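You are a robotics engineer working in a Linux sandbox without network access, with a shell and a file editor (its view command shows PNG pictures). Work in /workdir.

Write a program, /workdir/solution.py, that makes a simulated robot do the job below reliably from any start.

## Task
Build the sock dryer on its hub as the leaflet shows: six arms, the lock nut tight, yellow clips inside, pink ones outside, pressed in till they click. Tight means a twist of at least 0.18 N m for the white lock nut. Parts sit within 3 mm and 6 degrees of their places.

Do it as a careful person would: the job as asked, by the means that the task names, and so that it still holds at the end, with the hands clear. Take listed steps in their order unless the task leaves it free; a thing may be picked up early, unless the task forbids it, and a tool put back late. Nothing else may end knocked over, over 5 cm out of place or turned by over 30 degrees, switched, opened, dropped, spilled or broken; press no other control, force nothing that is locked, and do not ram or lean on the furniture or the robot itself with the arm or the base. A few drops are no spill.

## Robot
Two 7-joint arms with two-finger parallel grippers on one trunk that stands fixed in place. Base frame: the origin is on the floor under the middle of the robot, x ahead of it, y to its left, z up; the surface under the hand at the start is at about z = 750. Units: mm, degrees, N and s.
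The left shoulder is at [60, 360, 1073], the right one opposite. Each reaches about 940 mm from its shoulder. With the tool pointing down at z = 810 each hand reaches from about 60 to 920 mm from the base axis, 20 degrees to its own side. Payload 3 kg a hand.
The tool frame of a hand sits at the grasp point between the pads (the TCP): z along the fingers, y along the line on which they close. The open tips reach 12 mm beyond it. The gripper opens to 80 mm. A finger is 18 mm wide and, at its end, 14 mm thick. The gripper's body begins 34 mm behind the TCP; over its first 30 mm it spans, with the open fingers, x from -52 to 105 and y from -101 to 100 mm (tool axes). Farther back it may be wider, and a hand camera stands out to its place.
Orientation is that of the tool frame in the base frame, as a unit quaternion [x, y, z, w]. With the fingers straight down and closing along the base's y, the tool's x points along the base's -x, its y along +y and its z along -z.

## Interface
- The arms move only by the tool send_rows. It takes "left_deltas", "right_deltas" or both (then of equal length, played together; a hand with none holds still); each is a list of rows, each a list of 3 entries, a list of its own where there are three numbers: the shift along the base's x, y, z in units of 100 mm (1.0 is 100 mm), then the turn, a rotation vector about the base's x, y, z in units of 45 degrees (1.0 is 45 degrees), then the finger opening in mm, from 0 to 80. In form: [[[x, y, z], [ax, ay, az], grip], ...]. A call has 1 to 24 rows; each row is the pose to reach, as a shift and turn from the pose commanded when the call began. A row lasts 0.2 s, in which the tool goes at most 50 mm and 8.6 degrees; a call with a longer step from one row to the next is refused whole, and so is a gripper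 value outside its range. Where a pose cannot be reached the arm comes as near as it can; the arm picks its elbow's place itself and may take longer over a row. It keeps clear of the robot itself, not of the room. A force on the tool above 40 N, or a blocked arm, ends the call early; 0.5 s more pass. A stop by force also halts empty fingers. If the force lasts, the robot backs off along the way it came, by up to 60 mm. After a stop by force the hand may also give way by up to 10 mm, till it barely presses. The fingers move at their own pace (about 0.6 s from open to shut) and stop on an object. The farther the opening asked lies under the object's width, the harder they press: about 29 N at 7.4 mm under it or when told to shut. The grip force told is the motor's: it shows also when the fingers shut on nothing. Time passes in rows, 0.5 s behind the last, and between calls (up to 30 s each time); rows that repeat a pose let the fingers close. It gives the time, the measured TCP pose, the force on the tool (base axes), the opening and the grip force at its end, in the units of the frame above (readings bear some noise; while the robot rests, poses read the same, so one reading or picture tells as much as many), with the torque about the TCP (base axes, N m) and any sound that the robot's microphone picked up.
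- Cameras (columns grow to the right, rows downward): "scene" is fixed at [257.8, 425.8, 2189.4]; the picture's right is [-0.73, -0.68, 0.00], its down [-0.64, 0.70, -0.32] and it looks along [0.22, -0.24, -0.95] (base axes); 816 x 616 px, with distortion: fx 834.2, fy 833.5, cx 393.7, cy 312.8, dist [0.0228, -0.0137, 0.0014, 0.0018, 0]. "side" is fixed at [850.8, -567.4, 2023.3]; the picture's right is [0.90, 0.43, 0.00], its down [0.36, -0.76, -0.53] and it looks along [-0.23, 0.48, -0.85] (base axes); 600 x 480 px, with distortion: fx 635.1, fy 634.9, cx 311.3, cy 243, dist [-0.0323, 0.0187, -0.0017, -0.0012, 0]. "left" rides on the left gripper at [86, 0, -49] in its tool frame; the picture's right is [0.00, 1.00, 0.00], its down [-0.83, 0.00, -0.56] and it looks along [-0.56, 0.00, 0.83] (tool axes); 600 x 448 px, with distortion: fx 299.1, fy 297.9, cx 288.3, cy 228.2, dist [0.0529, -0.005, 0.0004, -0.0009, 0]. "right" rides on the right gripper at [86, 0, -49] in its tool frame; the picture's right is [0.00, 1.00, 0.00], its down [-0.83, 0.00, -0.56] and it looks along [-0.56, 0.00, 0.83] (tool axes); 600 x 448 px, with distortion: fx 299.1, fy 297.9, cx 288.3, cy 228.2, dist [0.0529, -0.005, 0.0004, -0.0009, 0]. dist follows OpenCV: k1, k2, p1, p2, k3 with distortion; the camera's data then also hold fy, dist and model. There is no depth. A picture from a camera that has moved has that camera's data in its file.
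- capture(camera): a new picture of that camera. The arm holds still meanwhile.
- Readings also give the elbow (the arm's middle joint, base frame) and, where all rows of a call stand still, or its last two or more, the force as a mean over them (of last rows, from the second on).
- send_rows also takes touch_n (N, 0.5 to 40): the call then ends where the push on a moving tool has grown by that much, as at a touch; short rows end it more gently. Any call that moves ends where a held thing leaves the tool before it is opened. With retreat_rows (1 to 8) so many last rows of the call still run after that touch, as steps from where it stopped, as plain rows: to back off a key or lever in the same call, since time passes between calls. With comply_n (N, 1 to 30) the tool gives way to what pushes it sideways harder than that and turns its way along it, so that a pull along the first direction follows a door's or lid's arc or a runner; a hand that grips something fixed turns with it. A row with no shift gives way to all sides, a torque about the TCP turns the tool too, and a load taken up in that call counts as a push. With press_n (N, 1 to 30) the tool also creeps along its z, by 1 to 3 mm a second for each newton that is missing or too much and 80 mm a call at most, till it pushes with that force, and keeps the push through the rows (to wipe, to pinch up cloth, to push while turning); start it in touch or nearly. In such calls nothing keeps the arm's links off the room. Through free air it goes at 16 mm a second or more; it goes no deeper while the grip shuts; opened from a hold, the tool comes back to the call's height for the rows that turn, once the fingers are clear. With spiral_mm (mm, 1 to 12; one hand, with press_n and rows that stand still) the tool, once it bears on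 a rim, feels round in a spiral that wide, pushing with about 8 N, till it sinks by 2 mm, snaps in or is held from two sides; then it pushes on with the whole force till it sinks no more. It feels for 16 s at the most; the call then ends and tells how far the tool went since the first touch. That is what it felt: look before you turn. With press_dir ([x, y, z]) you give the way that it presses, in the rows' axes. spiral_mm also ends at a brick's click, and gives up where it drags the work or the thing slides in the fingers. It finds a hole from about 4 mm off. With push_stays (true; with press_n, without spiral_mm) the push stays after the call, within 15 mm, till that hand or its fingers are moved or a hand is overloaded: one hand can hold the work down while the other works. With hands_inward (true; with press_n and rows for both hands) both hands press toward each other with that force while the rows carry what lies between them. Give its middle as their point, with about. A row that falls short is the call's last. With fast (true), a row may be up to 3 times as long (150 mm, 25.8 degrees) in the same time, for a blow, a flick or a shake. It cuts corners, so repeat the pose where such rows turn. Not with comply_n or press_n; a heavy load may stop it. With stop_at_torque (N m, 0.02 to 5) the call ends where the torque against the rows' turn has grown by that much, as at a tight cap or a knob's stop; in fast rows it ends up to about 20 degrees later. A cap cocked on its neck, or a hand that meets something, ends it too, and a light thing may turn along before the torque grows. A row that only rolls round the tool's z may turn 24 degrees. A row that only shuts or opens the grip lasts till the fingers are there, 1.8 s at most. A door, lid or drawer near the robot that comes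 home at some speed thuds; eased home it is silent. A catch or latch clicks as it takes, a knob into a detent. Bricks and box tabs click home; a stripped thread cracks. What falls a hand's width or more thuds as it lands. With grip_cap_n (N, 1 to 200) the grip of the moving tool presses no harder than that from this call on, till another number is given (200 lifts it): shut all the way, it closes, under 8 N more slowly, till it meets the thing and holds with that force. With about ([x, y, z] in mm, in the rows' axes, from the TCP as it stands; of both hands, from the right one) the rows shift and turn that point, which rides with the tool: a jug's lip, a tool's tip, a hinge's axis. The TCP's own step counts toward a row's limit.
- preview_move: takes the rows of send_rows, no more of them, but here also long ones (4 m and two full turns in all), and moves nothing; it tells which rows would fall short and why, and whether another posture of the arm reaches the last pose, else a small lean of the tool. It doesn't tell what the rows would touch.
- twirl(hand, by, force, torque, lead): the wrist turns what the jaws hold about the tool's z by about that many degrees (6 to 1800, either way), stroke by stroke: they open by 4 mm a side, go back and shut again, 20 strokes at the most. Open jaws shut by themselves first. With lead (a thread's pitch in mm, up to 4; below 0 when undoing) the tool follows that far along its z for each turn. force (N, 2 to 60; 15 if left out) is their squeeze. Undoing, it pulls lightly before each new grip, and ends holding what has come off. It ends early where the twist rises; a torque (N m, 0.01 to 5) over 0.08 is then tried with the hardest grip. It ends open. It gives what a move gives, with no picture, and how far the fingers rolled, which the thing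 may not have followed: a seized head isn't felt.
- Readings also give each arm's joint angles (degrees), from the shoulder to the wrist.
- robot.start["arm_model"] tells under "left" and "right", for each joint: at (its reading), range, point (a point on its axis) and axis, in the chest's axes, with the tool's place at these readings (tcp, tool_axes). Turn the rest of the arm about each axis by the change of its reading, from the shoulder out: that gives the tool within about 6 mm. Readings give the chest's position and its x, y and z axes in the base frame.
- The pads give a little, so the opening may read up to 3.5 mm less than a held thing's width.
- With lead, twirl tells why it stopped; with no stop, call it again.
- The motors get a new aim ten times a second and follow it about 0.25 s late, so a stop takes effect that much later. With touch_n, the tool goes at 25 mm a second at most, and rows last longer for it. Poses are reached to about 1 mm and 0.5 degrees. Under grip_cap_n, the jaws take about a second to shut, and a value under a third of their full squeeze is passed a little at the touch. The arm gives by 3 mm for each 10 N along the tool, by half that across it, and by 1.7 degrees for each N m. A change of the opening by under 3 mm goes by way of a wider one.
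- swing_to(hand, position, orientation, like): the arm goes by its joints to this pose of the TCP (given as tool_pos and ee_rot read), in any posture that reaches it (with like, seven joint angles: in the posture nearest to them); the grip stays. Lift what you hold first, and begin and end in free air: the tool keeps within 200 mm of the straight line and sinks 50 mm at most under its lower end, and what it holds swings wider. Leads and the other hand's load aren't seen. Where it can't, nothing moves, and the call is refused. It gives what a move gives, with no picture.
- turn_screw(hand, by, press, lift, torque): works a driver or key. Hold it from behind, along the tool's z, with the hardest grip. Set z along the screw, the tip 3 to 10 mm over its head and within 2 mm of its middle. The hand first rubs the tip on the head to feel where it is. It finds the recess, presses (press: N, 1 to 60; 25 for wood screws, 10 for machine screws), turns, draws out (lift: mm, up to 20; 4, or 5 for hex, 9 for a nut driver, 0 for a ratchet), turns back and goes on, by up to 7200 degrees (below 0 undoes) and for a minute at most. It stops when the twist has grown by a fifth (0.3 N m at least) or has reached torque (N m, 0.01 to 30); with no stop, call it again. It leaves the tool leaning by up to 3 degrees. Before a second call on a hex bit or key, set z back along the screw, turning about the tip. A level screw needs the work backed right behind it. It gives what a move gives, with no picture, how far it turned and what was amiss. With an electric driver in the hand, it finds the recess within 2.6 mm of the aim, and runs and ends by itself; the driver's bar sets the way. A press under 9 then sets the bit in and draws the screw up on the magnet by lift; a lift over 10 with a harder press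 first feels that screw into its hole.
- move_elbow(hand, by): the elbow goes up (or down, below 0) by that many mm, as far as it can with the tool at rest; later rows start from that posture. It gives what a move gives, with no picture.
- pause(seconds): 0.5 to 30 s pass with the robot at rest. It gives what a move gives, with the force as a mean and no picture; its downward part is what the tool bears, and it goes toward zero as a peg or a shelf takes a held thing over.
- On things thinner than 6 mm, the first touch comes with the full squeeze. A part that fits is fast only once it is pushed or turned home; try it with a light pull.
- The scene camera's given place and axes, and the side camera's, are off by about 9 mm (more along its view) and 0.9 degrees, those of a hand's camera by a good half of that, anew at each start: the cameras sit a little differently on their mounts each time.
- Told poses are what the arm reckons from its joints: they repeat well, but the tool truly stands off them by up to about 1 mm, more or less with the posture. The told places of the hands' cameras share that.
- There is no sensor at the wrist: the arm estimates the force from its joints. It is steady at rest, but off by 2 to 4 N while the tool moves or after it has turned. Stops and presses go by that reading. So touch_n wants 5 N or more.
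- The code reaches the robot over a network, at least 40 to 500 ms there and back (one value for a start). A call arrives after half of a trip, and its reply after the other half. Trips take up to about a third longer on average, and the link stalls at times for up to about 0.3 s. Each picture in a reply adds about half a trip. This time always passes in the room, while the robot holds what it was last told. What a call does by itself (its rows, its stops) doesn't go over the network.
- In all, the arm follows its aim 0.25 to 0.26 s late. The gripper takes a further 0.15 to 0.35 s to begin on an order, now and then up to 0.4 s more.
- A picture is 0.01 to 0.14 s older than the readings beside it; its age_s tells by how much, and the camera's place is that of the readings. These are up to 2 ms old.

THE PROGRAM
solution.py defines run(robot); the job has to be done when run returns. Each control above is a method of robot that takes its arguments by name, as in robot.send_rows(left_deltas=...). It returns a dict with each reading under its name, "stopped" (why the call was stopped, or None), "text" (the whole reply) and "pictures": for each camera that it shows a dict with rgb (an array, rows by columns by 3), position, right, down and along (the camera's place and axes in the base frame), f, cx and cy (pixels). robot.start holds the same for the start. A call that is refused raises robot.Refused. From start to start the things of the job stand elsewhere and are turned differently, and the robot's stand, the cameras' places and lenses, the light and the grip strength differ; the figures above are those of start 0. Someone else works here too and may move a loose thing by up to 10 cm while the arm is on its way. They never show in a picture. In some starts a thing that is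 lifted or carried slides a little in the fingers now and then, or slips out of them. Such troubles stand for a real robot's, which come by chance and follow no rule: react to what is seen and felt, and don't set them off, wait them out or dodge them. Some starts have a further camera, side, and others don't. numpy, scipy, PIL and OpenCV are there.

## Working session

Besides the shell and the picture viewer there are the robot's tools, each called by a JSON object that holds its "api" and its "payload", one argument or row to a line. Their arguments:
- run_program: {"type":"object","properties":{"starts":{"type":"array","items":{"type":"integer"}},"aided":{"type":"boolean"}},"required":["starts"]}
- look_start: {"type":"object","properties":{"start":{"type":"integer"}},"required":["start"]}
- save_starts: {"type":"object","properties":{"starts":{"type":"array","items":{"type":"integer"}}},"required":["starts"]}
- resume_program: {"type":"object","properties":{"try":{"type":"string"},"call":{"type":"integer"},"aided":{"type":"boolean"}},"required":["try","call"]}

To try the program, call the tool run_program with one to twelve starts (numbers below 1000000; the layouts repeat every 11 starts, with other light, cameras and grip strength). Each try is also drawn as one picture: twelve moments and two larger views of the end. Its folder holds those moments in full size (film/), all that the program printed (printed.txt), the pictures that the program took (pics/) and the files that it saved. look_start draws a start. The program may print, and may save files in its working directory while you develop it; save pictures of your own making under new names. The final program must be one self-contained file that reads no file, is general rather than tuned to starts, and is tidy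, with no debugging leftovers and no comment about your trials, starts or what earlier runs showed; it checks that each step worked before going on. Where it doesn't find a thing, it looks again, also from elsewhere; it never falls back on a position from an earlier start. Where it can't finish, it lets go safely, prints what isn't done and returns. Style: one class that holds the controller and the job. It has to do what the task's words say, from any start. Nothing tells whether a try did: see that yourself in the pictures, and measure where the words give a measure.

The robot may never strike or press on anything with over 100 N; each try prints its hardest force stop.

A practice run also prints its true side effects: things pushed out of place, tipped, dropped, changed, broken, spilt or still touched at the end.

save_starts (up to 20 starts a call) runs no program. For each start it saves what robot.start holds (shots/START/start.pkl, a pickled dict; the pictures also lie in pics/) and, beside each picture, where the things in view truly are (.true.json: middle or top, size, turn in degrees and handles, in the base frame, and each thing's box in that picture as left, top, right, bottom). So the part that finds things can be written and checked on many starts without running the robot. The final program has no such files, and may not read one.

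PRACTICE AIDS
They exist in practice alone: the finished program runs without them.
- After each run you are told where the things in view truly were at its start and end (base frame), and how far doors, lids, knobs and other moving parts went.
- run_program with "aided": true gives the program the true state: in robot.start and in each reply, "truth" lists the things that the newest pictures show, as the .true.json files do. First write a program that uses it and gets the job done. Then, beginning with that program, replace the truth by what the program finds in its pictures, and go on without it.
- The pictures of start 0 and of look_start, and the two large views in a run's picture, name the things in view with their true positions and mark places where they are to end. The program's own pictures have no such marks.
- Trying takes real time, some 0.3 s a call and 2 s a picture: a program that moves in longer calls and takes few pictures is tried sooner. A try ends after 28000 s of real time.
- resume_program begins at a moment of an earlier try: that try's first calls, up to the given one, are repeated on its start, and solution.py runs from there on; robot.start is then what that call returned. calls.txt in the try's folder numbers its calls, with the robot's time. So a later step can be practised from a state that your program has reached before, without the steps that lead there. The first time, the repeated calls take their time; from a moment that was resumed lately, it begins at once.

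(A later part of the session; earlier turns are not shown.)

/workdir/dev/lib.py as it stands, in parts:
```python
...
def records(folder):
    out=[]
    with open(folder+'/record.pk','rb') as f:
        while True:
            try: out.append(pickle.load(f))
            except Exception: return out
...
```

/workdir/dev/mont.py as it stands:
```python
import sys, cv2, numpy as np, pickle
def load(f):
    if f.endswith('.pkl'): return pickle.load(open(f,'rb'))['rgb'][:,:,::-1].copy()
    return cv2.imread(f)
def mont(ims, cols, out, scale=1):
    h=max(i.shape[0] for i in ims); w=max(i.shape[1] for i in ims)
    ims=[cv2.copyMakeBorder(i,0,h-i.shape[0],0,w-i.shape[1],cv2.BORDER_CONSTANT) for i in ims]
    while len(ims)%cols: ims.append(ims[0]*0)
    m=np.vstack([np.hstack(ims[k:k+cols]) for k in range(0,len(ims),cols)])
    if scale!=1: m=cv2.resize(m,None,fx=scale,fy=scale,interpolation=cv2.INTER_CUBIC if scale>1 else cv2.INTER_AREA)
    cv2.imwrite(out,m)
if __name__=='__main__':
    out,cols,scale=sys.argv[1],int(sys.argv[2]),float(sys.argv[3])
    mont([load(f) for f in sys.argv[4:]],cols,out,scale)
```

```bash
cd /workdir && sed -n 330,660p src/e_job.py
```

```text
            self.cover(shot, middle)
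            return self.missing(kind) and coverage(shot, kind.shape, pose, kind.colour)[0] > share

        def accept(pose, score):
            if fresh(pose, 0.65):
                distance = np.linalg.norm(pose[:3, 3] - shot.pose[:3, 3])
                self.parts.append(SimpleNamespace(kind=kind, pose=pose, seat=None, hold=None, seen_from=distance))
                unexplained[silhouette(shot, kind.shape, pose, 1) > 0] = 0
                self.log("   found", kind.name, to_vector(pose).round(), "score", score, "d", round(distance))  #DEV

        doubtful = []
        for floor in (TABLE_Z,):
            self.cover(shot, np.r_[self.jig[:2, 3], floor])
            shot.hidden = shot.fingers | shot.leaflet | shot.hub | (shot.stand if floor == TABLE_Z else 0)
            for guesses in list(guess_poses(shot, kind, floor, unexplained & (1 - shot.hidden))):
                if fresh(guesses[0], 0.5):
                    pose, score = refit(shot, kind, guesses, FLAT)
                    if score > 0.7:
                        accept(pose, score)
                    elif score > 0.58:
                        doubtful.append((pose, score))
        for pose, score in sorted(doubtful, key=lambda find: -find[1]):
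            accept(pose, score)

    def look(self, point, distance=340):
        """Takes a look at a point, from a side not yet tried and not across the stand's edge."""
        out = point[:2] - self.jig[:2, 3]
        nearest = apply(inverse(self.jig), [point - np.r_[unit(out) * max(np.linalg.norm(out) - JIG_RADIUS - 8, 0), -8]])
        views = [(cost, hand, pose) for hand in self.hands if hand.calibrated
                 for cost, _, pose in self.views(hand, point, distance)
                 if not blocked(STAND, (inverse(self.jig) @ pose @ hand.camera)[:3, 3], nearest, 1.0)[0]]
        if views:
            _, hand, pose = min(views, key=lambda view: view[0])
            self.mishaps.append((hand.name, pose))
            self.travel(hand, pose, 80)
            self.notice(self.snap(hand))

    def around(self, radius, angles):
        return [self.jig[:3, 3] + apply(turn("z", angle), (radius, 0, -JIG_HEIGHT)) for angle in angles]

    def search(self, *kinds):
        """Looks about till every part of these kinds is known: where one was lost, then all round the stand."""
        def places():
            while self.leads:
                lead = self.leads.pop()
                self.leads = [other for other in self.leads if np.linalg.norm(other - lead) > 80]
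                yield lead
            yield from self.around(270, (-155, -110, -65, -20, 20, 65, 110, 155))
            yield self.jig[:3, 3]
            yield from self.around(470, (125, 95, 65, -65, -95, -125))

        for place in places():
            if not any(self.missing(kind) for kind in kinds):
                break
            self.log("look", place.round(), [self.missing(kind) for kind in KINDS.values()])  #DEV
            self.look(place)
        self.leads = []

    # ------------------------------------------------------------ planning

    def support(self, kind, pose):
        """The height of what a loose part rests on."""
        in_rack = kind.stands and pose[2, 2] > 0.95 and abs(pose[2, 3] - TABLE_Z - kind.stands) < 3
        return TABLE_Z + kind.stands if in_rack else self.floor(apply(pose, kind.middle))

    def picks(self, part, seating, plain=False):
        """The grasps of a part that a hand can make, each with its hand and cost."""
        options = [grasp for grasp in grasps(part.kind, part.pose, self.support(part.kind, part.pose), plain)
                   if grasp.seats or not seating]
        cloud = np.vstack([self.obstacles(part), apply(part.pose, part.kind.shape.cloud)])
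        picks = []
        for hand in self.hands if options else []:
            costs, joints = self.effort(hand, *zip(*[(each.pose, each.way, each.opening) for each in options]), cloud)
            picks += [SimpleNamespace(hand=hand, part=part, grasp=grasp, wrist=angles[6],
                                      cost=cost + grasp.cost + 8 * hand.parked)
                      for cost, angles, grasp in zip(costs, joints, options) if np.isfinite(cost)]
        return picks

    def carries(self, picks, goals):
        """Every way to bring a part from one of the picks to one of the goals."""
        plans = []
        for hand in self.hands:
            options, index, poses, openings = [], {}, [], []
            for pick, goal in product([pick for pick in picks if pick.hand is hand], goals):
                for yaw in goal.kind.alike:
                    pose = goal.pose @ turn("z", yaw) @ inverse(pick.grasp.hold)
                    if pose[2, 2] < -0.6:
                        number = index.setdefault(tuple((pose * [25, 25, 25, 0.5]).round().ravel()), len(poses))
                        options.append((pick, goal, yaw, number))
                        if number == len(poses):
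                            poses.append(pose)
                            openings.append(pick.grasp.site.width + 12)
            if poses:
                ways = np.tile([0, 0, 30.0], (len(poses), 1))
                costs, joints = self.effort(hand, poses, ways, openings, self.obstacles(*(pick.part for pick in picks)))
                plans += [SimpleNamespace(pick=pick, goal=goal, yaw=yaw, effort=costs[number] + pick.grasp.cost,
                                          cost=pick.cost + costs[number] + goal.cost
                                          + 0.03 * abs(joints[number, 6] - pick.wrist))
                          for pick, goal, yaw, number in options if np.isfinite(costs[number])]
        return sorted(plans, key=lambda plan: plan.cost)

    def rests(self, kind, seats):
        """Free places where a part can be set down, to be gripped anew and mounted from there."""
        if kind.stands:
            poses = self.rack_holes
        else:
            poses = [self.jig @ turn("z", angle) @ shift(120) @ turn("z", yaw)
                     for angle, yaw in product(range(30, 360, 60), kind.yaws)]
        others = np.vstack([apply(part.pose, part.kind.shape.cloud) for part in self.parts])
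        for pose in poses:
            if box_distance(apply(inverse(pose), others), kind.shape.boxes) > 6:
                onward = self.carries(self.picks(SimpleNamespace(kind=kind, pose=pose), True, plain=True), seats)
                if onward:
                    yield SimpleNamespace(kind=kind, pose=pose, final=False, cost=onward[0].cost + DETOUR)

    def plan(self, kind):
        """The next part of a kind to move: straight to a seat, the hardest seat first, or else to a rest."""
        parts, seats = self.loose(kind), self.open_seats(kind)
        best = {}
        for plan in self.carries([pick for part in parts for pick in self.picks(part, True)], seats):
            best.setdefault((id(plan.pick.part), id(plan.goal)), plan)
        table = [[best.get((id(part), id(seat))) for seat in seats] for part in parts]
        pairs = zip(*linear_sum_assignment([[plan.cost if plan else 400 for plan in row] for row in table]))
        plans = [table[row][column] for row, column in pairs if table[row][column]]
        easy = [plan for plan in plans if plan.cost < 1.5 * DETOUR]
        if easy:
            return min(easy, key=lambda plan: plan.cost - 2 * plan.effort)
        picks = [pick for part in parts for pick in sorted(self.picks(part, False), key=lambda pick: pick.cost)[:30]]
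        plans += self.carries(picks, list(self.rests(kind, seats)))
        if not plans:
            raise RuntimeError(f"no {kind.name} can be brought to its place")
        return min(plans, key=lambda plan: plan.cost)

    def open_seats(self, kind):
        return [seat for seat in self.seats if seat.kind is kind and not any(part.seat is seat for part in self.parts)]

    def add_seat(self, kind, pose, base=None):
        self.seats.append(SimpleNamespace(kind=kind, pose=pose, base=base, final=True, cost=0.0))

    # ------------------------------------------------------------ handling the parts

    def pick_up(self, pick):
        """Checks the part from close by, grips and lifts it. False if it is no longer where it was."""
        hand, part, grasp = pick.hand, pick.part, pick.grasp
        planned = part.pose
        self.travel(hand, shift(*grasp.way) @ grasp.pose, grasp.opening)
        part.seen_from = np.inf
        self.notice(self.snap(hand))
        part.pose = min((part.pose @ turn("z", yaw) for yaw in part.kind.alike), key=lambda pose: gap(pose, planned)[1])
        if part.kind is KINDS["nut"]:
            part.pose[:3, :3] = planned[:3, :3]
        pose = part.pose @ inverse(planned) @ grasp.pose
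        self.log("  hover", to_vector(inverse(grasp.pose) @ pose), "d", part.seen_from, "known", any(other is part for other in self.parts))  #DEV
        if not any(other is part for other in self.parts) or np.any(np.array(gap(pose, grasp.pose)) > (6, 10)):
            return False
        if not self.move(hand, shift(*0.6 * grasp.way) @ pose, pose, pose, 0, pace=10, touch_n=9):
            self.mishaps.append((hand.name, pose))
            self.move(hand, grasp.opening, shift(*grasp.way) @ pose)
            raise RuntimeError(f"the fingers met something on the way to a {part.kind.name}")
        self.log("  grip", self.opening(hand), self.reading[hand.name + "_finger_force"], self.force(hand), to_vector(inverse(pose) @ self.tool(hand)))  #DEV
        if not -4.5 < self.opening(hand) - grasp.site.width < 3:
            self.mishaps.append((hand.name, pose))
            self.move(hand, grasp.opening, shift(*grasp.way) @ pose)
            raise RuntimeError(f"a {part.kind.name} was not gripped as planned")
        if self.support(part.kind, part.pose) == TABLE_Z + RACK_TOP:
            self.rack_holes.append(part.pose)
        hand.load, part.hold, part.width = part, grasp.hold, grasp.site.width
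        way = grasp.way
        if part.pose[2, 3] < self.jig[2, 3] - 20:
            out = apply(part.pose, part.kind.shape.cloud)[:, :2] + way[:2] - self.jig[:2, 3]
            way = way + np.r_[unit(out.mean(0)) * max(JIG_RADIUS + 10 - np.linalg.norm(out, axis=1).min(), 0), 0]
        self.move(hand, shift(*0.35 * grasp.way) @ pose, shift(*way) @ pose, pace=15)
        self.check_load(hand)
        return True

    def see_load(self, hand, shot):
        """Finds how the part truly sits between the fingers."""
        part, frame = hand.load, shot.tool @ PAD
        shot.hidden = shot.fingers
        spread = (2, 0.3, 2, 0.3, 4, 8 if part.kind is KINDS["arm"] and part.width > 16 else 0.3)
        pose, score = refit(shot, part.kind, [shot.tool @ part.hold], spread, frame, coarse=())
        if score < 0.7:
            slides = [np.eye(4), shift(z=6)] + [turn(axis, angle) for axis, angle in product("yz", (-12, 12))]
            guesses = [frame @ slide @ inverse(PAD) @ part.hold for slide in slides[:6 if spread[5] > 1 else 4]]
            wider = refit(shot, part.kind, guesses, spread, frame, coarse=(16, 8, 4))
            pose, score = wider if wider[1] > score + 0.03 else (pose, score)
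        self.log("  load", to_vector(inverse(frame) @ pose @ inverse(part.hold) @ PAD), "score", score)  #DEV
        if score > 0.4:
            part.hold = inverse(shot.tool) @ pose
        part.pose = shot.tool @ part.hold

    def see_goal(self, shot, goal):
        """Where the picture shows a seat: on the hub, or in the hole of an arm."""
        if not goal.final:
            return goal.pose
        shape, pose = (goal.base.kind.shape, goal.base.pose) if goal.base else (HUB, self.jig)
        shot.hidden = shot.fingers | (silhouette(shot, HUB, self.jig, 3) if goal.base else 0)
        for part in self.parts:
            if part is not goal.base and part.pose[2, 3] > self.jig[2, 3] - 5:
                shot.hidden = shot.hidden | silhouette(shot, part.kind.shape, part.pose, 3)
        spread = (1, 1, 0.01, 0.01, 0.01, 1 if goal.base else 0.1)
        seen, agreement = fit([shot], shape, pose, pose, spread, fine=(5, 3, 2))
        self.log("  goal", to_vector(inverse(pose) @ seen)[[0, 1, 5]], "score", agreement)  #DEV
        return seen @ inverse(pose) @ goal.pose if agreement > 0.55 and gap(seen, pose)[0] < 4 else goal.pose

    def put_down(self, hand, goal, yaw):
        """Carries the load over its goal, lines the two up by eye and lowers it till it sits."""
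        part = hand.load
        above, place = shift(z=part.kind.hover), goal.pose
        for _ in range(4):
            self.travel(hand, above @ place @ turn("z", yaw) @ inverse(part.hold))
            shot, idle = self.snap(hand), self.force(hand)
            self.see_load(hand, shot)
            place = self.see_goal(shot, goal)
            target = place @ turn("z", yaw) @ inverse(part.hold)
            if np.any(np.array(gap(above @ target, hand.aim)) > (4, 3)):
                continue
            self.heard = ""
            if self.insert(hand, above @ target, target, goal, idle):
                part.pose = place @ turn("z", yaw)
                return idle
            self.move(hand, above @ target, pace=8)
            self.check_load(hand)
        self.mishaps.append((hand.name, target))
        raise RuntimeError(f"a {part.kind.name} did not go into its place")

    def insert(self, hand, start, target, goal, idle):
        """Lowers the load by touch, feeling for the hole if it lands on the rim. True if it went home."""
        def height():
            self.check_load(hand)
            self.log("  insert", (self.tool(hand) - target)[:3, 3], "F", self.force(hand) - idle, self.heard)  #DEV
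            return self.tool(hand)[2, 3] - target[2, 3]

        if goal.final and goal.kind is KINDS["nut"]:
            self.move(hand, start, shift(z=-10) @ target, pace=2, touch_n=6)
            return height() < 2
        self.move(hand, start, shift(z=-3 if goal.final else -0.5) @ target, pace=2.5, touch_n=11)
        if height() > 2.2 and (goal.final or goal.kind.stands):
            self.move(hand, hand.aim, hand.aim, press_n=12, spiral_mm=4, press_dir=[0, 0, -1])
            self.take_stock(hand)
            return height() < 2.2 or "snap" in self.heard
        return True

    def let_go(self, hand, idle):
        """Takes the push off the part, opens and draws the fingers up."""
        part, hand.load = hand.load, None
        eased = shift(z=0.3 * max((self.force(hand) - idle)[2], 0)) @ hand.aim
        self.move(hand, eased, part.width + 12, shift(z=36) @ eased, pace=18)
        part.hold = None

    def confirm(self, hand, part, goal):
        """Checks by eye that a part let go of sits on its seat."""
        shot = self.snap(hand)
        self.cover(shot, apply(part.pose, part.kind.middle), part)
        pose, score = refit(shot, part.kind, [part.pose], (1, 1, 0.01, 0.01, 0.01, 2), coarse=(5,))
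        distance, angle = gap(pose, part.pose)
        self.log("  confirm", to_vector(inverse(part.pose) @ pose)[[0, 1, 5]], "score", score)  #DEV
        if score < 0.4 or distance > 3.5 or angle > 6:
            self.forget(part, part.pose[:3, 3])
            raise RuntimeError(f"a {part.kind.name} does not sit in its place")
        part.seat = goal
        if part.kind is KINDS["arm"]:
            part.pose = pose
            for name, along in HOLE_AT.items():
                self.add_seat(KINDS[name], pose @ shift(along, 0, ARM_TOP), part)

    def tighten(self, hand):
        """Screws the nut, which is held on the stud, down till it is tight."""
        nut, hand.load = hand.load, None
        nut.hold, nut.pose = None, self.jig @ shift(z=ROOT_TOP)
        for _ in range(10):
            self.call("twirl", hand=hand.name, by=360, lead=THREAD_LEAD, torque=NUT_TORQUE)
            self.take_stock(hand)
            self.log("  twirl", self.tool(hand)[:3, 3], self.opening(hand), self.force(hand), self.reading[hand.name + "_wrist_torque"], self.joints(hand))  #DEV
            self.robot.capture(camera=hand.name)  #DEV
            if self.reading["stopped"] or "tight" in self.reading["text"] or "rose" in self.reading["text"] or self.tool(hand)[2, 3] < self.jig[2, 3] + ROOT_TOP + 16:
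                break
        self.move(hand, 56, shift(z=36) @ hand.aim, pace=18)

    def mount_one(self, kind):
        self.search(kind)
        if not self.loose(kind):
            raise RuntimeError(f"no further {kind.name} was found")
        plan = self.plan(kind)
        hand, part = plan.pick.hand, plan.pick.part
        self.log("PLAN", kind.name, hand.name, part.pose[:2, 3].round(), "->", plan.goal.pose[:2, 3].round(), "seat" if plan.goal.final else "REST", "site", plan.pick.grasp.site.point, "lean", round(angle_between(plan.pick.grasp.pose[:3, 2], (0, 0, -1))), "skew", plan.pick.grasp.skew, "cost", round(plan.pick.cost), round(plan.cost))  #DEV
        if not self.pick_up(plan.pick):
            return
        idle = self.put_down(hand, plan.goal, plan.yaw)
        if plan.goal.final and kind is KINDS["nut"]:
            self.tighten(hand)
        else:
            self.let_go(hand, idle)
        if plan.goal.final:
            self.confirm(hand, part, plan.goal)

    def prepare(self):
        """Finds the hub, calibrates both cameras on it and surveys the bench."""
        first, shots = self.find_jig(), []
        for hand in sorted(self.hands, key=lambda hand: hand is not first):
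            shots += self.calibrate(hand)
            for place in self.around(290, HANDS[hand.name] * np.array([110, 55])):
                self.look(place)
                shots.append(self.latest)
        self.leaflet = find_leaflet(shots, self.jig)[0]
        self.log("jig", to_vector(self.jig), "leaflet", to_vector(self.leaflet))  #DEV
        for angle in range(0, 360, 60):
            self.add_seat(KINDS["arm"], self.jig @ turn("z", angle) @ shift(ARM_RADIUS))
        self.add_seat(KINDS["nut"], self.jig @ shift(z=STUD_TOP))
        self.search(*KINDS.values())

    def build(self):
        self.prepare()
        for kind in KINDS.values():
            for _ in range(2 * kind.count + 4):
                if not self.open_seats(kind):
                    break
                try:
                    self.mount_one(kind)
                except RuntimeError as trouble:
                    print(f"Trouble: {trouble}.")
                    if any(hand.load for hand in self.hands):
                        return
        self.park(*self.hands)


def run(robot):
    SockDryerJob(robot).build()
```

```bash
cd /workdir && cat dev/build.py dev/wrap.py dev/ed.py dev/lib.py dev/pics.py dev/simplan.py dev/lay.py
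```

```text
"""build.py [final | extra files...]: writes solution.py"""
import sys,glob
final='final' in sys.argv
text=''.join(open(f).read() for f in sorted(glob.glob('/workdir/src/*.py')))
if final:
    text=''.join(l for l in text.splitlines(True) if '#DEV' not in l)
else:
    text+=open('/workdir/dev/wrap.py').read()+''.join(open(f).read() for f in sys.argv[1:])
open('/workdir/solution.py','w').write(text); compile(text,'s','exec'); print(len(text.splitlines()),'lines')


# ---- development only
import pickle as _pickle, time as _time, traceback as _tb
np.set_printoptions(suppress=True, linewidth=220, precision=2)
def _log(self, *a):
    print("[%d %.0fs]" % (getattr(self.robot, "count", 0), self.reading["time_s"]), *[round(float(x), 2) if isinstance(x, (float, np.floating)) else x for x in a])
SockDryerJob.log = _log
class Recorder:
    def __init__(self, robot):
        self._r, self.start, self.Refused, self.count = robot, robot.start, robot.Refused, 0
        self._f = open("record.pk", "wb"); self._put("start", {}, robot.start)
    def _put(self, name, kw, r):
        r = dict(r)
        r["pictures"] = {c: {**p, "rgb": cv2.imencode(".png", np.ascontiguousarray(p["rgb"]), [cv2.IMWRITE_PNG_COMPRESSION, 1])[1]} for c, p in (r.get("pictures") or {}).items()}
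        _pickle.dump((name, kw, r), self._f); self._f.flush()
    def __getattr__(self, name):
        def call(**kw):
            self.count += 1
            try: r = getattr(self._r, name)(**kw)
            except self.Refused as e:
                self._put(name, kw, {"refused": str(e)}); raise
            self._put(name, kw, r)
            skip = ("left_", "right_", "chest", "time_s", "stops so far", "left joints", "right joints")
            extra = [l for l in r["text"].split("\n") if not l.startswith(skip)]
            if name != "capture" and (extra or r["stopped"]): print("    [%d] %s:" % (self.count, name), r["stopped"], "|", " | ".join(extra)[:400])
            return r
        return call
_run = globals().get("run")
def run(robot):
    t = _time.time()
    try: _run(Recorder(robot))
    except Exception: print(_tb.format_exc())
    print("wall", round(_time.time() - t), "cpu", round(_time.process_time()))
def sub(f,a,b):
    f='/workdir/src/'+{'a':'a_geom','b':'b_models','c':'c_vision','d':'d_kin','e':'e_job'}[f]+'.py' if len(f)==1 else f
    s=open(f).read(); assert s.count(a)==1,(f,a,s.count(a)); open(f,'w').write(s.replace(a,b))
def put(f,name,text):
    """Replaces the function or method of this name."""
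    import ast
    f='/workdir/src/'+{'a':'a_geom','b':'b_models','c':'c_vision','d':'d_kin','e':'e_job'}[f]+'.py'
    s=open(f).read(); L=s.splitlines(True)
    n=[x for x in ast.walk(ast.parse(s)) if isinstance(x,ast.FunctionDef) and x.name==name]; assert len(n)==1,(name,len(n)); n=n[0]
    a=min([n.lineno]+[d.lineno for d in n.decorator_list])-1; b=n.end_lineno
    if not text.strip():
        while b<len(L) and not L[b].strip(): b+=1
        open(f,'w').write(''.join(L[:a]+L[b:]).rstrip('\n')+'\n')
    else: open(f,'w').write(''.join(L[:a])+text.strip('\n')+'\n'+''.join(L[b:]))
import os; os.environ['OPENBLAS_NUM_THREADS']='1'
import pickle,sys,glob,json,time; sys.path.insert(0,'/workdir/dev')
for f in sorted(glob.glob('/workdir/src/*.py')): exec(compile(open(f).read(),f,'exec'))
from mont import mont
np.set_printoptions(suppress=True,linewidth=200,precision=2)
def overlay(shot,items,k=3,crop=None,raw=None):
    im=cv2.resize((shot.rgb if raw is None else raw).astype(np.uint8)[:,:,::-1].copy(),None,fx=k,fy=k,interpolation=cv2.INTER_CUBIC); al=[]
    for shape,pose in items:
        i,o=visible_edges(shape,apply(inverse(pose),shot.pose[:3,3])); uv=(project(shot,apply(pose,shape.points[i]))+.5)*k-.5; al.append(uv)
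        for p in uv: cv2.circle(im,(int(p[0]*8),int(p[1]*8)),6,(0,0,255),-1,cv2.LINE_AA,3)
    if crop:
        c=(al[0].min(0)+al[0].max(0))/2; x=int(np.clip(c[0]-crop[0]/2,0,im.shape[1]-crop[0])); y=int(np.clip(c[1]-crop[1]/2,0,im.shape[0]-crop[1])); im=im[y:y+crop[1],x:x+crop[0]]
    return im
def truth(i):
    seen={}
    for f in glob.glob(f'/workdir/shots/{i}/pics/*.true.json'):
        for t in json.load(open(f))['things']: seen[(t['name'],tuple(t['centre']))]=t
    return list(seen.values())
def records(folder):
    out=[]
    with open(folder+'/record.pk','rb') as f:
        while True:
            try: out.append(pickle.load(f))
            except Exception: return out
def decode(r):
    return {**r,'pictures':{c:{**p,'rgb':cv2.imdecode(p['rgb'],1)} for c,p in r['pictures'].items()}}
class End(BaseException): pass
class Replay:
    class Refused(Exception): pass
    def __init__(self,folder,stop=10**9):
        self.rec=records(folder); self.start=decode(self.rec[0][2]); self.count=0; self.stop=stop
    def __getattr__(self,name):
        def call(**kw):
            self.count+=1
            if self.count>=min(len(self.rec),self.stop+1): raise End('end of record')
            n,k,r=self.rec[self.count]
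            if n!=name: raise End(f'diverged at {self.count}: {name} vs {n}')
            if 'refused' in r: raise self.Refused(r['refused'])
            return decode(r)
        return call
def _log(self,*a): print("[%d]"%getattr(self.robot,'count',0),*[round(float(x),2) if isinstance(x,(float,np.floating)) else x for x in a])
SockDryerJob.log=_log
def label(im,t):
    im=im.copy(); cv2.putText(im,str(t),(5,22),0,.7,(0,0,0),4); cv2.putText(im,str(t),(5,22),0,.7,(0,255,255),1); return im
exec(open('/workdir/dev/lib.py').read())
R=records(sys.argv[1]); a,b=int(sys.argv[2]),int(sys.argv[3]); cols=int(sys.argv[4]); sc=float(sys.argv[5])
ims=[label(cv2.resize(p['rgb'][:,:,::-1],(600,448)),f'{i} {c}') for i,(n,k,r) in enumerate(R) if a<=i<=b and n=='capture' for c,p in decode(r)['pictures'].items()]
mont(ims,cols,'v/a.png',sc)
"""Offline: planner + paths on the 11 layouts, with an ideal robot."""
exec(open('dev/lib.py').read()); exec(open('dev/lay.py').read().replace('HUB','HUBS').replace('NUT','NUTS'))
NUTS.update({0:(863,-96),7:(674,-229),8:(578,-225)})
class Ideal:
    class Refused(Exception): pass
    def __init__(self,i):
        self.start=pickle.load(open(f'shots/{i}/start.pkl','rb')); self.r=dict(self.start); self.rows=0; self.count=0; self.T={}; self.C={h:make_chain(self.start,h) for h in HANDS}
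        for h in HANDS:
            T=shift(*self.r[h+'_tool_pos']); T[:3,:3]=Rotation.from_quat(self.r[h+'_ee_rot']).as_matrix(); self.T[h]=T
    def send_rows(self,**kw):
        h='left' if 'left_deltas' in kw else 'right'; P=[]; last=np.zeros(6); self.count+=1
        for d,a,g in kw[h+'_deltas']:
            v=np.r_[np.array(d)*100,np.array(a)*45]; s=v-last; last=v
            if np.linalg.norm(s[:3])>50 or np.linalg.norm(s[3:])>8.6: print('   !! long step',s)
            T=from_vector(np.r_[0,0,0,v[3:]])@self.T[h]; T[:3,3]=self.T[h][:3,3]+v[:3]; P.append(T)
        J,ok=postures(self.C[h],P,0)
        if not ok.all(): print('   !! unreachable rows',np.flatnonzero(~ok),J[~ok][0].round())
        if abs(np.diff(np.vstack([self.r[h+'_joint angles'],J]),axis=0)).max()>40: print('   !! joint jump',abs(np.diff(np.vstack([self.r[h+'_joint angles'],J]),axis=0)).max(0).round())
        self.rows+=len(P); self.T[h]=P[-1]; self.top=max(p[2,3] for p in P)
        self.r={**self.r,h+'_tool_pos':P[-1][:3,3].tolist(),h+'_ee_rot':Rotation.from_matrix(P[-1][:3,:3]).as_quat().tolist(),h+'_opening':g or 30,h+'_joint angles':J[-1].tolist()}
        return self.r
def world(i,rng=None):
    job=SockDryerJob(Ideal(i)); job.jig=shift(*HUBS[i],828)@turn('z',30); job.leaflet=shift(*LEAF[i][:2],750)@turn('z',LEAF[i][2])
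    add=lambda k,T: job.parts.append(SimpleNamespace(kind=KINDS[k],pose=T,seat=None,hold=None,seen_from=300))
    T=json.load(open(f'shots/{i}/pics/000_scene.true.json'))['things']; pk=[]
    for t in T:
        k='arm' if 'arm' in t['name'] else t['name'].split()[0]
        P=shift(*t['centre'][:2],750+KINDS[k].stands)@turn('z',t['yaw'])@shift(1 if k=='arm' else 0); add(k,P)
        if k=='pink': pk.append(P)
    for j in (1,2): add('pink',shift(*(pk[3]-pk[0])[:3,3])@pk[j])
    add('nut',shift(*NUTS[i],750))
    for a in range(0,360,60): job.add_seat(KINDS['arm'],job.jig@turn('z',a)@shift(ARM_RADIUS))
    job.add_seat(KINDS['nut'],job.jig@shift(z=STUD_TOP))
    return job
def play(job,kinds=KINDS):
    out=[]
    for name in kinds:
        kind=KINDS[name]; n=0
        while job.open_seats(kind) and n<14:
            n+=1
            try: p=job.plan(kind)
            except RuntimeError as e: out.append(f'FAIL {e} {[q.pose[:2,3].round() for q in job.loose(kind)]}'); break
            h,part,g=p.pick.hand,p.pick.part,p.pick.grasp
            job.travel(h,shift(*g.way)@g.pose,g.opening)
            if kind.stands and part.pose[2,2]>.95: job.rack_holes.append(part.pose)
            h.load,part.hold,part.width,h.grip=part,g.hold,g.site.width,0
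            P=p.goal.pose@turn('z',p.yaw); job.travel(h,shift(z=kind.hover)@P@inverse(g.hold))
            lean=round(angle_between(g.pose[:3,2],(0,0,-1)))
            out.append(f"{name[0]}{h.name[0].upper()}{'' if p.goal.final else '>REST'}{'' if g.site is kind.sites[0] or name=='nut' else '@%d'%(g.site.point[0] if name=='arm' else g.site.point[2])}{' p%d'%lean if lean else ''}{' s%d'%g.skew if g.skew else ''} {p.cost:.0f}")
            h.load,part.hold,part.pose=None,None,P; job.move(h,g.site.width+12,shift(z=16)@h.aim)
            if p.goal.final:
                part.seat=p.goal
                if name=='nut': part.pose=job.jig@shift(z=ROOT_TOP)
                if name=='arm':
                    for c,al in HOLE_AT.items(): job.add_seat(KINDS[c],P@shift(al,0,ARM_TOP),part)
    return out
if __name__=='__main__':
    for i in map(int,sys.argv[1:]):
        t=time.time(); job=world(i); out=play(job); print(i,'%.0fs'%(time.time()-t),'rows',job.robot.rows,' | '.join(out),flush=True)
HUB={0:(671,99),1:(520,50),2:(670,-51),3:(670,-100),4:(671,51),5:(618,-103),6:(571,-53),7:(421,49),8:(721,-100),9:(619,-52),10:(672,-50)}
LEAF={0:(937,114,0),1:(754,127,-2),2:(935,-137,0),3:(931,-110,0),4:(935,60,0),5:(870,-127,3),6:(826,-70,0),7:(665,56,1),8:(938,1,15),9:(835,-120,-3),10:(914,-127,6)}
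NUT={0:(859,-90),1:(682,-121),2:(857,-328),3:(810,-293),4:(883,-251),5:(799,12),6:(749,-168),7:(645,-217),8:(560,-227),9:(453,-454),10:(662,-240)}
```

View /workdir/start0/pics/000_scene.png

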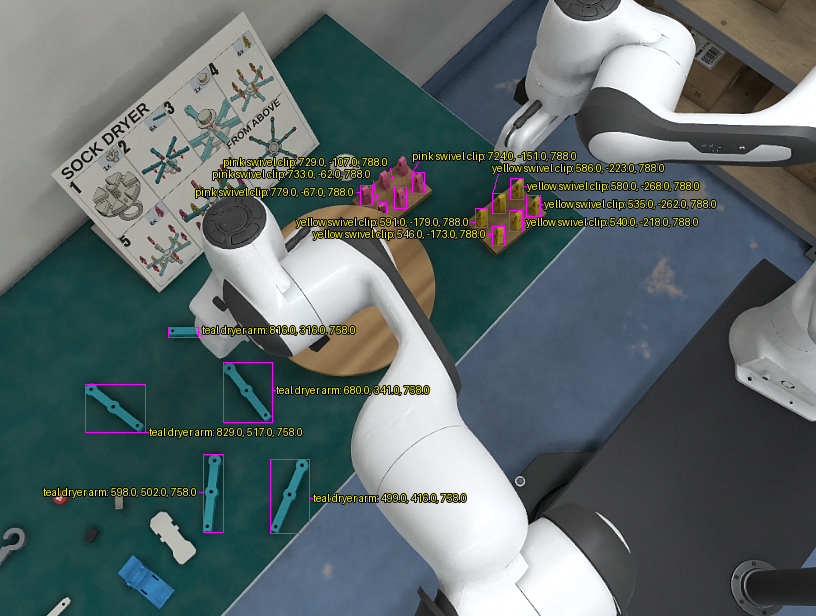

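```bash
cd /workdir && grep -v "found\|send_rows: the force on the tool changed" runs/008_start6/printed.txt | cut -c1-200 | sed -n 1,150p
```

```text
[12 27s] calibrated left 4 [ 85.99  -0.2  -49.3  -26.78 -26.75  87.  ] [ 0.03  0.71 -0.69] [ 1.2  -4.02 -5.33 -0.05  0.43  0.6 ] [570.44 -49.79 828.41   0.     0.   -30.01] [ 0.    0.   -0.41]
[26 60s] calibrated right 4 [ 85.92   0.07 -48.73 -26.79 -26.79  87.05] [ 0.59 -1.05 -0.28] [  7.07  -0.41 -11.87  -0.44   0.45   0.31] [570.52 -49.77 827.94   0.     0.   -29.98] [-0.08 -0.02  0.06]
[30 69s] jig [570.44 -49.79 828.     0.     0.   -30.01] leaflet [830.44 -59.79 750.     0.     0.     0.  ]
[30 69s] PLAN arm right [392. 153.] -> [570.  35.] seat site (-22, 0, 11.7) lean 12 skew 0 cost 7 7
[33 80s]   hover [ 0.11  0.2   0.02 -0.02  0.    0.08] d 155.31 known True
[34 84s]   grip 13.2 31.9 [-0.3 -0.9 -0.6] [ 0.03  0.42 -0.36 -0.02 -0.03  0.22]
[37 88s]   load [-0.35 -0.01  0.08  0.04 -0.16 -0.04] score 0.77
[37 88s]   goal [-0.14  0.37  0.08] score 0.77
[38 92s]   insert [-0.01  0.58 -0.1 ] F [-1.8  0.6  6.4] 
[40 94s]   confirm [0.2  0.04 0.13] score 0.83
[40 94s] PLAN arm left [723. 125.] -> [644.  -7.] seat site (-22, 0, 11.7) lean 12 skew 0 cost 15 15
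[43 105s]    again arm [723. 125. 750.  -0.  -0.  36.] score 0.0 view 1.0 d 120 moved [0. 0.]
[43 105s]   hover [ 0.  0. -0. -0. -0. -0.] d inf known False
[43 105s] PLAN arm left [646. 146.] -> [644.  -7.] seat site (26, 0, 11.7) lean 0 skew 0 cost 16 17
[45 110s]   hover [ 0.76  0.1  -0.   -0.    0.    0.06] d 156.48 known True
[46 114s]   grip 13.2 32.1 [-1.3 -0.9 -0.8] [ 0.07 -0.17  0.21 -0.11 -0.03 -0.01]
[49 118s]   load [ 0.15  0.17 -1.    0.01  0.41  0.03] score 0.75
[49 118s]   goal [-0.  0.  0.] score 0.0
[50 122s]   insert [ 0.83 -0.47  0.29] F [-2.4  0.5  4.7] 
[52 124s]   confirm [-0.09 -0.49 -0.05] score 0.63
[52 124s] PLAN arm left [483. 153.] -> [ 570. -135.] seat site (-22, 0, 11.7) lean 0 skew 0 cost 0 0
[54 131s]   hover [-0.5   0.42 -0.    0.   -0.    0.02] d 151.19 known True
[55 135s]   grip 13.2 32.1 [ 1.9 -0.9 -0.5] [-0.64 -0.42 -0.09  0.22  0.13  0.  ]
[58 140s]   load [-0.68  0.15  0.48  0.01 -0.61  0.03] score 0.8
[58 140s]   goal [ 0.8  -0.69  0.01] score 0.66
[59 143s]   insert [ 0.47 -0.36 -0.1 ] F [-2.6  1.   5.8] 
[61 146s]   confirm [-0.41  0.62  0.02] score 0.79
[61 146s] PLAN arm left [424. 388.] -> [497.  -7.] seat site (-22, 0, 11.7) lean 0 skew 0 cost 0 1
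[63 152s]   hover [-0.26  0.74  0.   -0.   -0.   -0.01] d 122.92 known True
[64 156s]   grip 13.2 31.7 [1.  0.1 0.6] [ 0.42 -0.14 -0.09  0.01  0.11  0.05]
[67 162s]   load [-0.2   0.16  1.38 -0.09  0.18  0.31] score 0.78
[67 162s]   goal [ 0.13  0.37 -0.  ] score 0.7
[68 166s]   insert [ 0.28 -0.45 -0.29] F [-0.9  1.3  3.3] 
[70 168s]   confirm [-0.11  2.21  0.16] score 0.2
Trouble: a arm does not sit in its place.
[70 168s] look [497.  -7. 828.] [1, 0, 0, 0]
[72 171s] look [ 326. -164.  750.] [1, 0, 0, 0]
[74 174s] look [ 478. -304.  750.] [1, 0, 0, 0]
[76 176s] look [ 685. -294.  750.] [1, 0, 0, 0]
[77 181s] elbow left [[-5.0, -61.0, -0.0, 149.0, 0.0, 93.0, -5.0], [53.0, -75.0, -28.0, 146.0, -28.0, 106.0, 37.0]] [ -92.16 -272.2    74.21]
[78 183s]   now [  7.8 -61.9  -7.2 148.4  -6.4  93.4   4. ] [1.68 0.11]
[80 186s] look [ 824. -142.  750.] [1, 0, 0, 0]
[82 189s] look [824.  43. 750.] [1, 0, 0, 0]
[84 192s] look [685. 195. 750.] [1, 0, 0, 0]
[86 196s] look [478. 204. 750.] [1, 0, 0, 0]
[88 198s] look [326.  64. 750.] [1, 0, 0, 0]
[90 201s] look [570. -50. 828.] [1, 0, 0, 0]
[92 204s] look [301. 335. 750.] [1, 0, 0, 0]
[94 208s] look [529. 418. 750.] [1, 0, 0, 0]
    [95] send_rows: None | right hand out of reach, approached as far as the arm can: row 2 (row 2: the arm would meet the other arm; short by 12.0 mm and 1.0 degrees)
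Trouble: the right hand did not get through: out of reach.
[95 209s] look [ 326. -164.  750.] [1, 0, 0, 0]
[97 213s] look [ 478. -304.  750.] [1, 0, 0, 0]
[99 216s] look [ 685. -294.  750.] [1, 0, 0, 0]
[101 219s] look [ 824. -142.  750.] [1, 0, 0, 0]
[103 225s] look [824.  43. 750.] [1, 0, 0, 0]
[106 233s] look [685. 195. 750.] [1, 0, 0, 0]
[108 236s] look [478. 204. 750.] [1, 0, 0, 0]
[110 238s] look [326.  64. 750.] [1, 0, 0, 0]
[112 242s] look [570. -50. 828.] [1, 0, 0, 0]
[114 245s] look [301. 335. 750.] [1, 0, 0, 0]
[117 254s] look [529. 418. 750.] [1, 0, 0, 0]
[119 256s] look [769. 376. 750.] [1, 0, 0, 0]
[122 265s] look [ 769. -476.  750.] [1, 0, 0, 0]
[125 272s] look [ 529. -518.  750.] [1, 0, 0, 0]
[127 275s] look [ 301. -435.  750.] [1, 0, 0, 0]
    [129] send_rows: None | left hand out of reach, approached as far as the arm can: row 16 (row 16: the arm would meet the other arm; short by 5.0 mm and 0.0 degrees)
Trouble: the left hand did not get through: out of reach.
[129 282s] look [ 326. -164.  750.] [1, 0, 0, 0]
[131 284s] look [ 478. -304.  750.] [1, 0, 0, 0]
[133 287s] look [ 685. -294.  750.] [1, 0, 0, 0]
[135 290s] look [ 824. -142.  750.] [1, 0, 0, 0]
[136 296s] elbow left [[-5.0, -61.0, -0.0, 149.0, 0.0, 93.0, -5.0], [19.0, -64.0, -14.0, 148.0, -12.0, 95.0, 12.0]] [  -8.8  -119.78   12.19]
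[137 297s]   now [  9.7 -62.   -8.3 148.3  -7.3  93.4   5.2] [1.33 0.16]
[139 301s] look [824.  43. 750.] [1, 0, 0, 0]
[142 309s] look [685. 195. 750.] [1, 0, 0, 0]
[144 312s] look [478. 204. 750.] [1, 0, 0, 0]
[146 315s] look [326.  64. 750.] [1, 0, 0, 0]
[148 318s] look [570. -50. 828.] [1, 0, 0, 0]
[150 321s] look [301. 335. 750.] [1, 0, 0, 0]
[152 325s] look [529. 418. 750.] [1, 0, 0, 0]
[154 328s] look [769. 376. 750.] [1, 0, 0, 0]
[156 331s] look [ 769. -476.  750.] [1, 0, 0, 0]
[159 340s] look [ 529. -518.  750.] [1, 0, 0, 0]
[161 343s] look [ 301. -435.  750.] [1, 0, 0, 0]
    [163] send_rows: None | left hand out of reach, approached as far as the arm can: row 16 (row 16: the arm would meet the other arm; short by 35.0 mm and 4.0 degrees)
Trouble: the left hand did not get through: out of reach.
[163 350s] look [ 326. -164.  750.] [1, 0, 0, 0]
[165 353s] look [ 478. -304.  750.] [1, 0, 0, 0]
[167 356s] look [ 685. -294.  750.] [1, 0, 0, 0]
[170 363s] look [ 824. -142.  750.] [1, 0, 0, 0]
[172 367s] look [824.  43. 750.] [1, 0, 0, 0]
[175 375s] look [685. 195. 750.] [1, 0, 0, 0]
[177 378s] look [478. 204. 750.] [1, 0, 0, 0]
[179 381s] look [326.  64. 750.] [1, 0, 0, 0]
[181 384s] look [570. -50. 828.] [1, 0, 0, 0]
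[183 386s] look [301. 335. 750.] [1, 0, 0, 0]
[184 390s] elbow left [[-5.0, -61.0, -0.0, 149.0, 0.0, 93.0, -5.0], [26.0, -65.0, -17.0, 148.0, -15.0, 96.0, 17.0]] [ -17.88 -151.36   19.9 ]
[185 392s]   now [  8.3 -61.8  -7.6 148.3  -6.7  93.3   4.5] [0.5  0.26]
[187 396s] look [529. 418. 750.] [1, 0, 0, 0]
[189 399s] look [769. 376. 750.] [1, 0, 0, 0]
[191 402s] look [ 769. -476.  750.] [1, 0, 0, 0]
[193 407s] look [ 529. -518.  750.] [1, 0, 0, 0]
[195 410s] look [ 301. -435.  750.] [1, 0, 0, 0]
[197 415s] PLAN arm left [730. 240.] -> [644. -92.] seat site (-22, 0, 11.7) lean 0 skew 0 cost 8 9
[198 420s] elbow right [[-5.0, -61.0, -0.0, 149.0, -0.0, 93.0, -5.0], [-40.0, -67.0, 19.0, 148.0, 17.0, 97.0, -29.0]] [ -53.73 -165.25   27.51]
[199 422s]   now [-18.7 -62.2   8.  148.6   6.9  93.1 -14.1] [0.67 0.56]
[201 426s]   hover [-0.03  0.27 -0.   -0.   -0.    0.04] d 151.37 known True
[202 430s]   grip 13.2 32.0 [ 0.4 -0.6  1.2] [ 0.13 -0.38 -0.49 -0.29 -0.3  -0.08]
[205 435s]   load [-0.27  0.19  0.49  0.03 -0.18  0.12] score 0.61
[205 435s]   goal [ 0.18 -0.09  0.22] score 0.53
[206 439s]   insert [ 1.13 -0.76 -0.  ] F [ 0.3 -1.3  4.3] 
[208 441s]   confirm [ 0.84  0.29 -0.19] score 0.76
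[208 441s] look [ 326. -164.  750.] [1, 0, 0, 0]
[210 444s] look [ 478. -304.  750.] [1, 0, 0, 0]
[212 448s] look [ 685. -294.  750.] [1, 0, 0, 0]
[213 453s] elbow left [[-5.0, -61.0, -0.0, 149.0, 0.0, 93.0, -5.0], [24.0, -65.0, -16.0, 148.0, -15.0, 96.0, 16.0]] [ -15.48 -146.2    19.24]
[214 454s]   now [  6.9 -61.7  -6.9 148.4  -6.   93.1   3.3] [0.59 0.  ]
[216 458s] look [ 824. -142.  750.] [1, 0, 0, 0]
[218 460s] look [824.  43. 750.] [1, 0, 0, 0]
[221 468s] look [685. 195. 750.] [1, 0, 0, 0]
[223 471s] look [478. 204. 750.] [1, 0, 0, 0]
[225 474s] look [326.  64. 750.] [1, 0, 0, 0]
[227 477s] look [570. -50. 828.] [1, 0, 0, 0]
[229 481s] look [301. 335. 750.] [1, 0, 0, 0]
[232 491s] look [529. 418. 750.] [1, 0, 0, 0]
[235 499s] look [769. 376. 750.] [1, 0, 0, 0]
[237 502s] look [ 769. -476.  750.] [1, 0, 0, 0]
[240 510s] look [ 529. -518.  750.] [1, 0, 0, 0]
[242 514s] look [ 301. -435.  750.] [1, 0, 0, 0]
    [244] send_rows: None | left hand out of reach, approached as far as the arm can: row 17 (row 17: the arm would meet the other arm; short by 8.0 mm and 0.0 degrees)
Trouble: the left hand did not get through: out of reach.
[244 522s] look [ 326. -164.  750.] [1, 0, 0, 0]
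[246 524s] look [ 478. -304.  750.] [1, 0, 0, 0]
[248 527s] look [ 685. -294.  750.] [1, 0, 0, 0]
[251 535s] look [ 824. -142.  750.] [1, 0, 0, 0]
[253 540s] look [824.  43. 750.] [1, 0, 0, 0]
[254 544s] elbow right [[-5.0, -61.0, -0.0, 149.0, -0.0, 93.0, -5.0], [-37.0, -66.0, 18.0, 148.0, 16.0, 96.0, -27.0]] [ -47.74 -153.03   22.07]
[255 546s]   now [-19.7 -61.9   8.6 148.3   7.4  93.5 -15. ] [0.24 0.43]
[257 550s] look [685. 195. 750.] [1, 0, 0, 0]
[259 552s] look [478. 204. 750.] [1, 0, 0, 0]
[261 555s] look [326.  64. 750.] [1, 0, 0, 0]
[263 559s] look [570. -50. 828.] [1, 0, 0, 0]
[265 562s] look [301. 335. 750.] [1, 0, 0, 0]
[266 568s] elbow left [[-5.0, -61.0, -0.0, 149.0, 0.0, 93.0, -5.0], [22.0, -64.0, -15.0, 148.0, -13.0, 95.0, 14.0]] [ -11.47 -132.45   15.67]
[267 569s]   now [  8.  -61.9  -7.4 148.4  -6.6  93.3   3.9] [0.66 0.36]
    [268] send_rows: None | right hand out of reach, approached as far as the arm can: row 14 (row 14: the arm would meet the other arm; short by 5.0 mm and 1.0 degrees)
Trouble: the right hand did not get through: out of reach.
[268 574s] look [ 326. -164.  750.] [1, 0, 0, 0]
[269 578s] elbow right [[36.0, -33.0, -0.0, 159.0, 2.0, 69.0, 6.0], [-7.0, -43.0, 42.0, 157.0, 26.0, 75.0, -18.0]] [  80.7  -134.82   37.13]
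```

```bash
cd /workdir && python3 dev/pics.py runs/008_start6 37 70 4 0.8; python3 - <<'E'
exec(open('dev/lib.py').read())
R=records('runs/008_start6')
print(len(R))
last=None
for i,(n,k,r) in enumerate(R):
    if 'truth' in r and n=='capture' and i<75 or i==0:
        print(i,[(np.round(t['centre']).tolist(),t['yaw']) for t in r['truth'] if 'arm' in t['name'] and t['centre'][2]>800] if isinstance(r['truth'],list) else r['truth'])
E
```

```text
565
0 []
3 []
6 []
8 []
10 []
12 []
14 []
16 []
20 []
22 []
24 []
26 []
28 []
30 []
33 []
37 [([570.0, 33.0, 856.0], 90.0)]
40 [([570.0, 35.0, 836.0], 90.0)]
43 [([570.0, 35.0, 836.0], 90.0)]
45 [([570.0, 35.0, 836.0], 90.0)]
49 [([643.0, -7.0, 856.0], 30.0), ([570.0, 35.0, 836.0], 90.0)]
52 [([644.0, -8.0, 836.0], 30.0), ([570.0, 35.0, 836.0], 90.0)]
54 [([644.0, -8.0, 836.0], 30.0), ([570.0, 35.0, 836.0], 90.0)]
58 [([644.0, -8.0, 836.0], 30.0), ([570.0, -134.0, 856.0], -90.0), ([570.0, 35.0, 836.0], 90.0)]
61 [([644.0, -8.0, 836.0], 30.0), ([571.0, -134.0, 836.0], -90.0), ([570.0, 35.0, 836.0], 90.0)]
63 [([644.0, -8.0, 836.0], 30.0), ([571.0, -134.0, 836.0], -90.0), ([570.0, 35.0, 836.0], 90.0)]
67 [([497.0, -8.0, 855.0], 150.0), ([644.0, -8.0, 836.0], 30.0), ([571.0, -134.0, 836.0], -90.0), ([570.0, 35.0, 836.0], 90.0)]
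70 [([495.0, -10.0, 836.0], 152.0), ([643.0, -8.0, 836.0], 30.0), ([571.0, -134.0, 836.0], -90.0), ([570.0, 34.0, 836.0], 90.0)]
72 [([495.0, -10.0, 836.0], 152.0), ([643.0, -8.0, 836.0], 30.0), ([571.0, -134.0, 836.0], -90.0), ([570.0, 34.0, 836.0], 90.0)]
74 [([495.0, -10.0, 836.0], 152.0), ([643.0, -8.0, 836.0], 30.0), ([571.0, -134.0, 836.0], -90.0), ([570.0, 34.0, 836.0], 90.0)]
```

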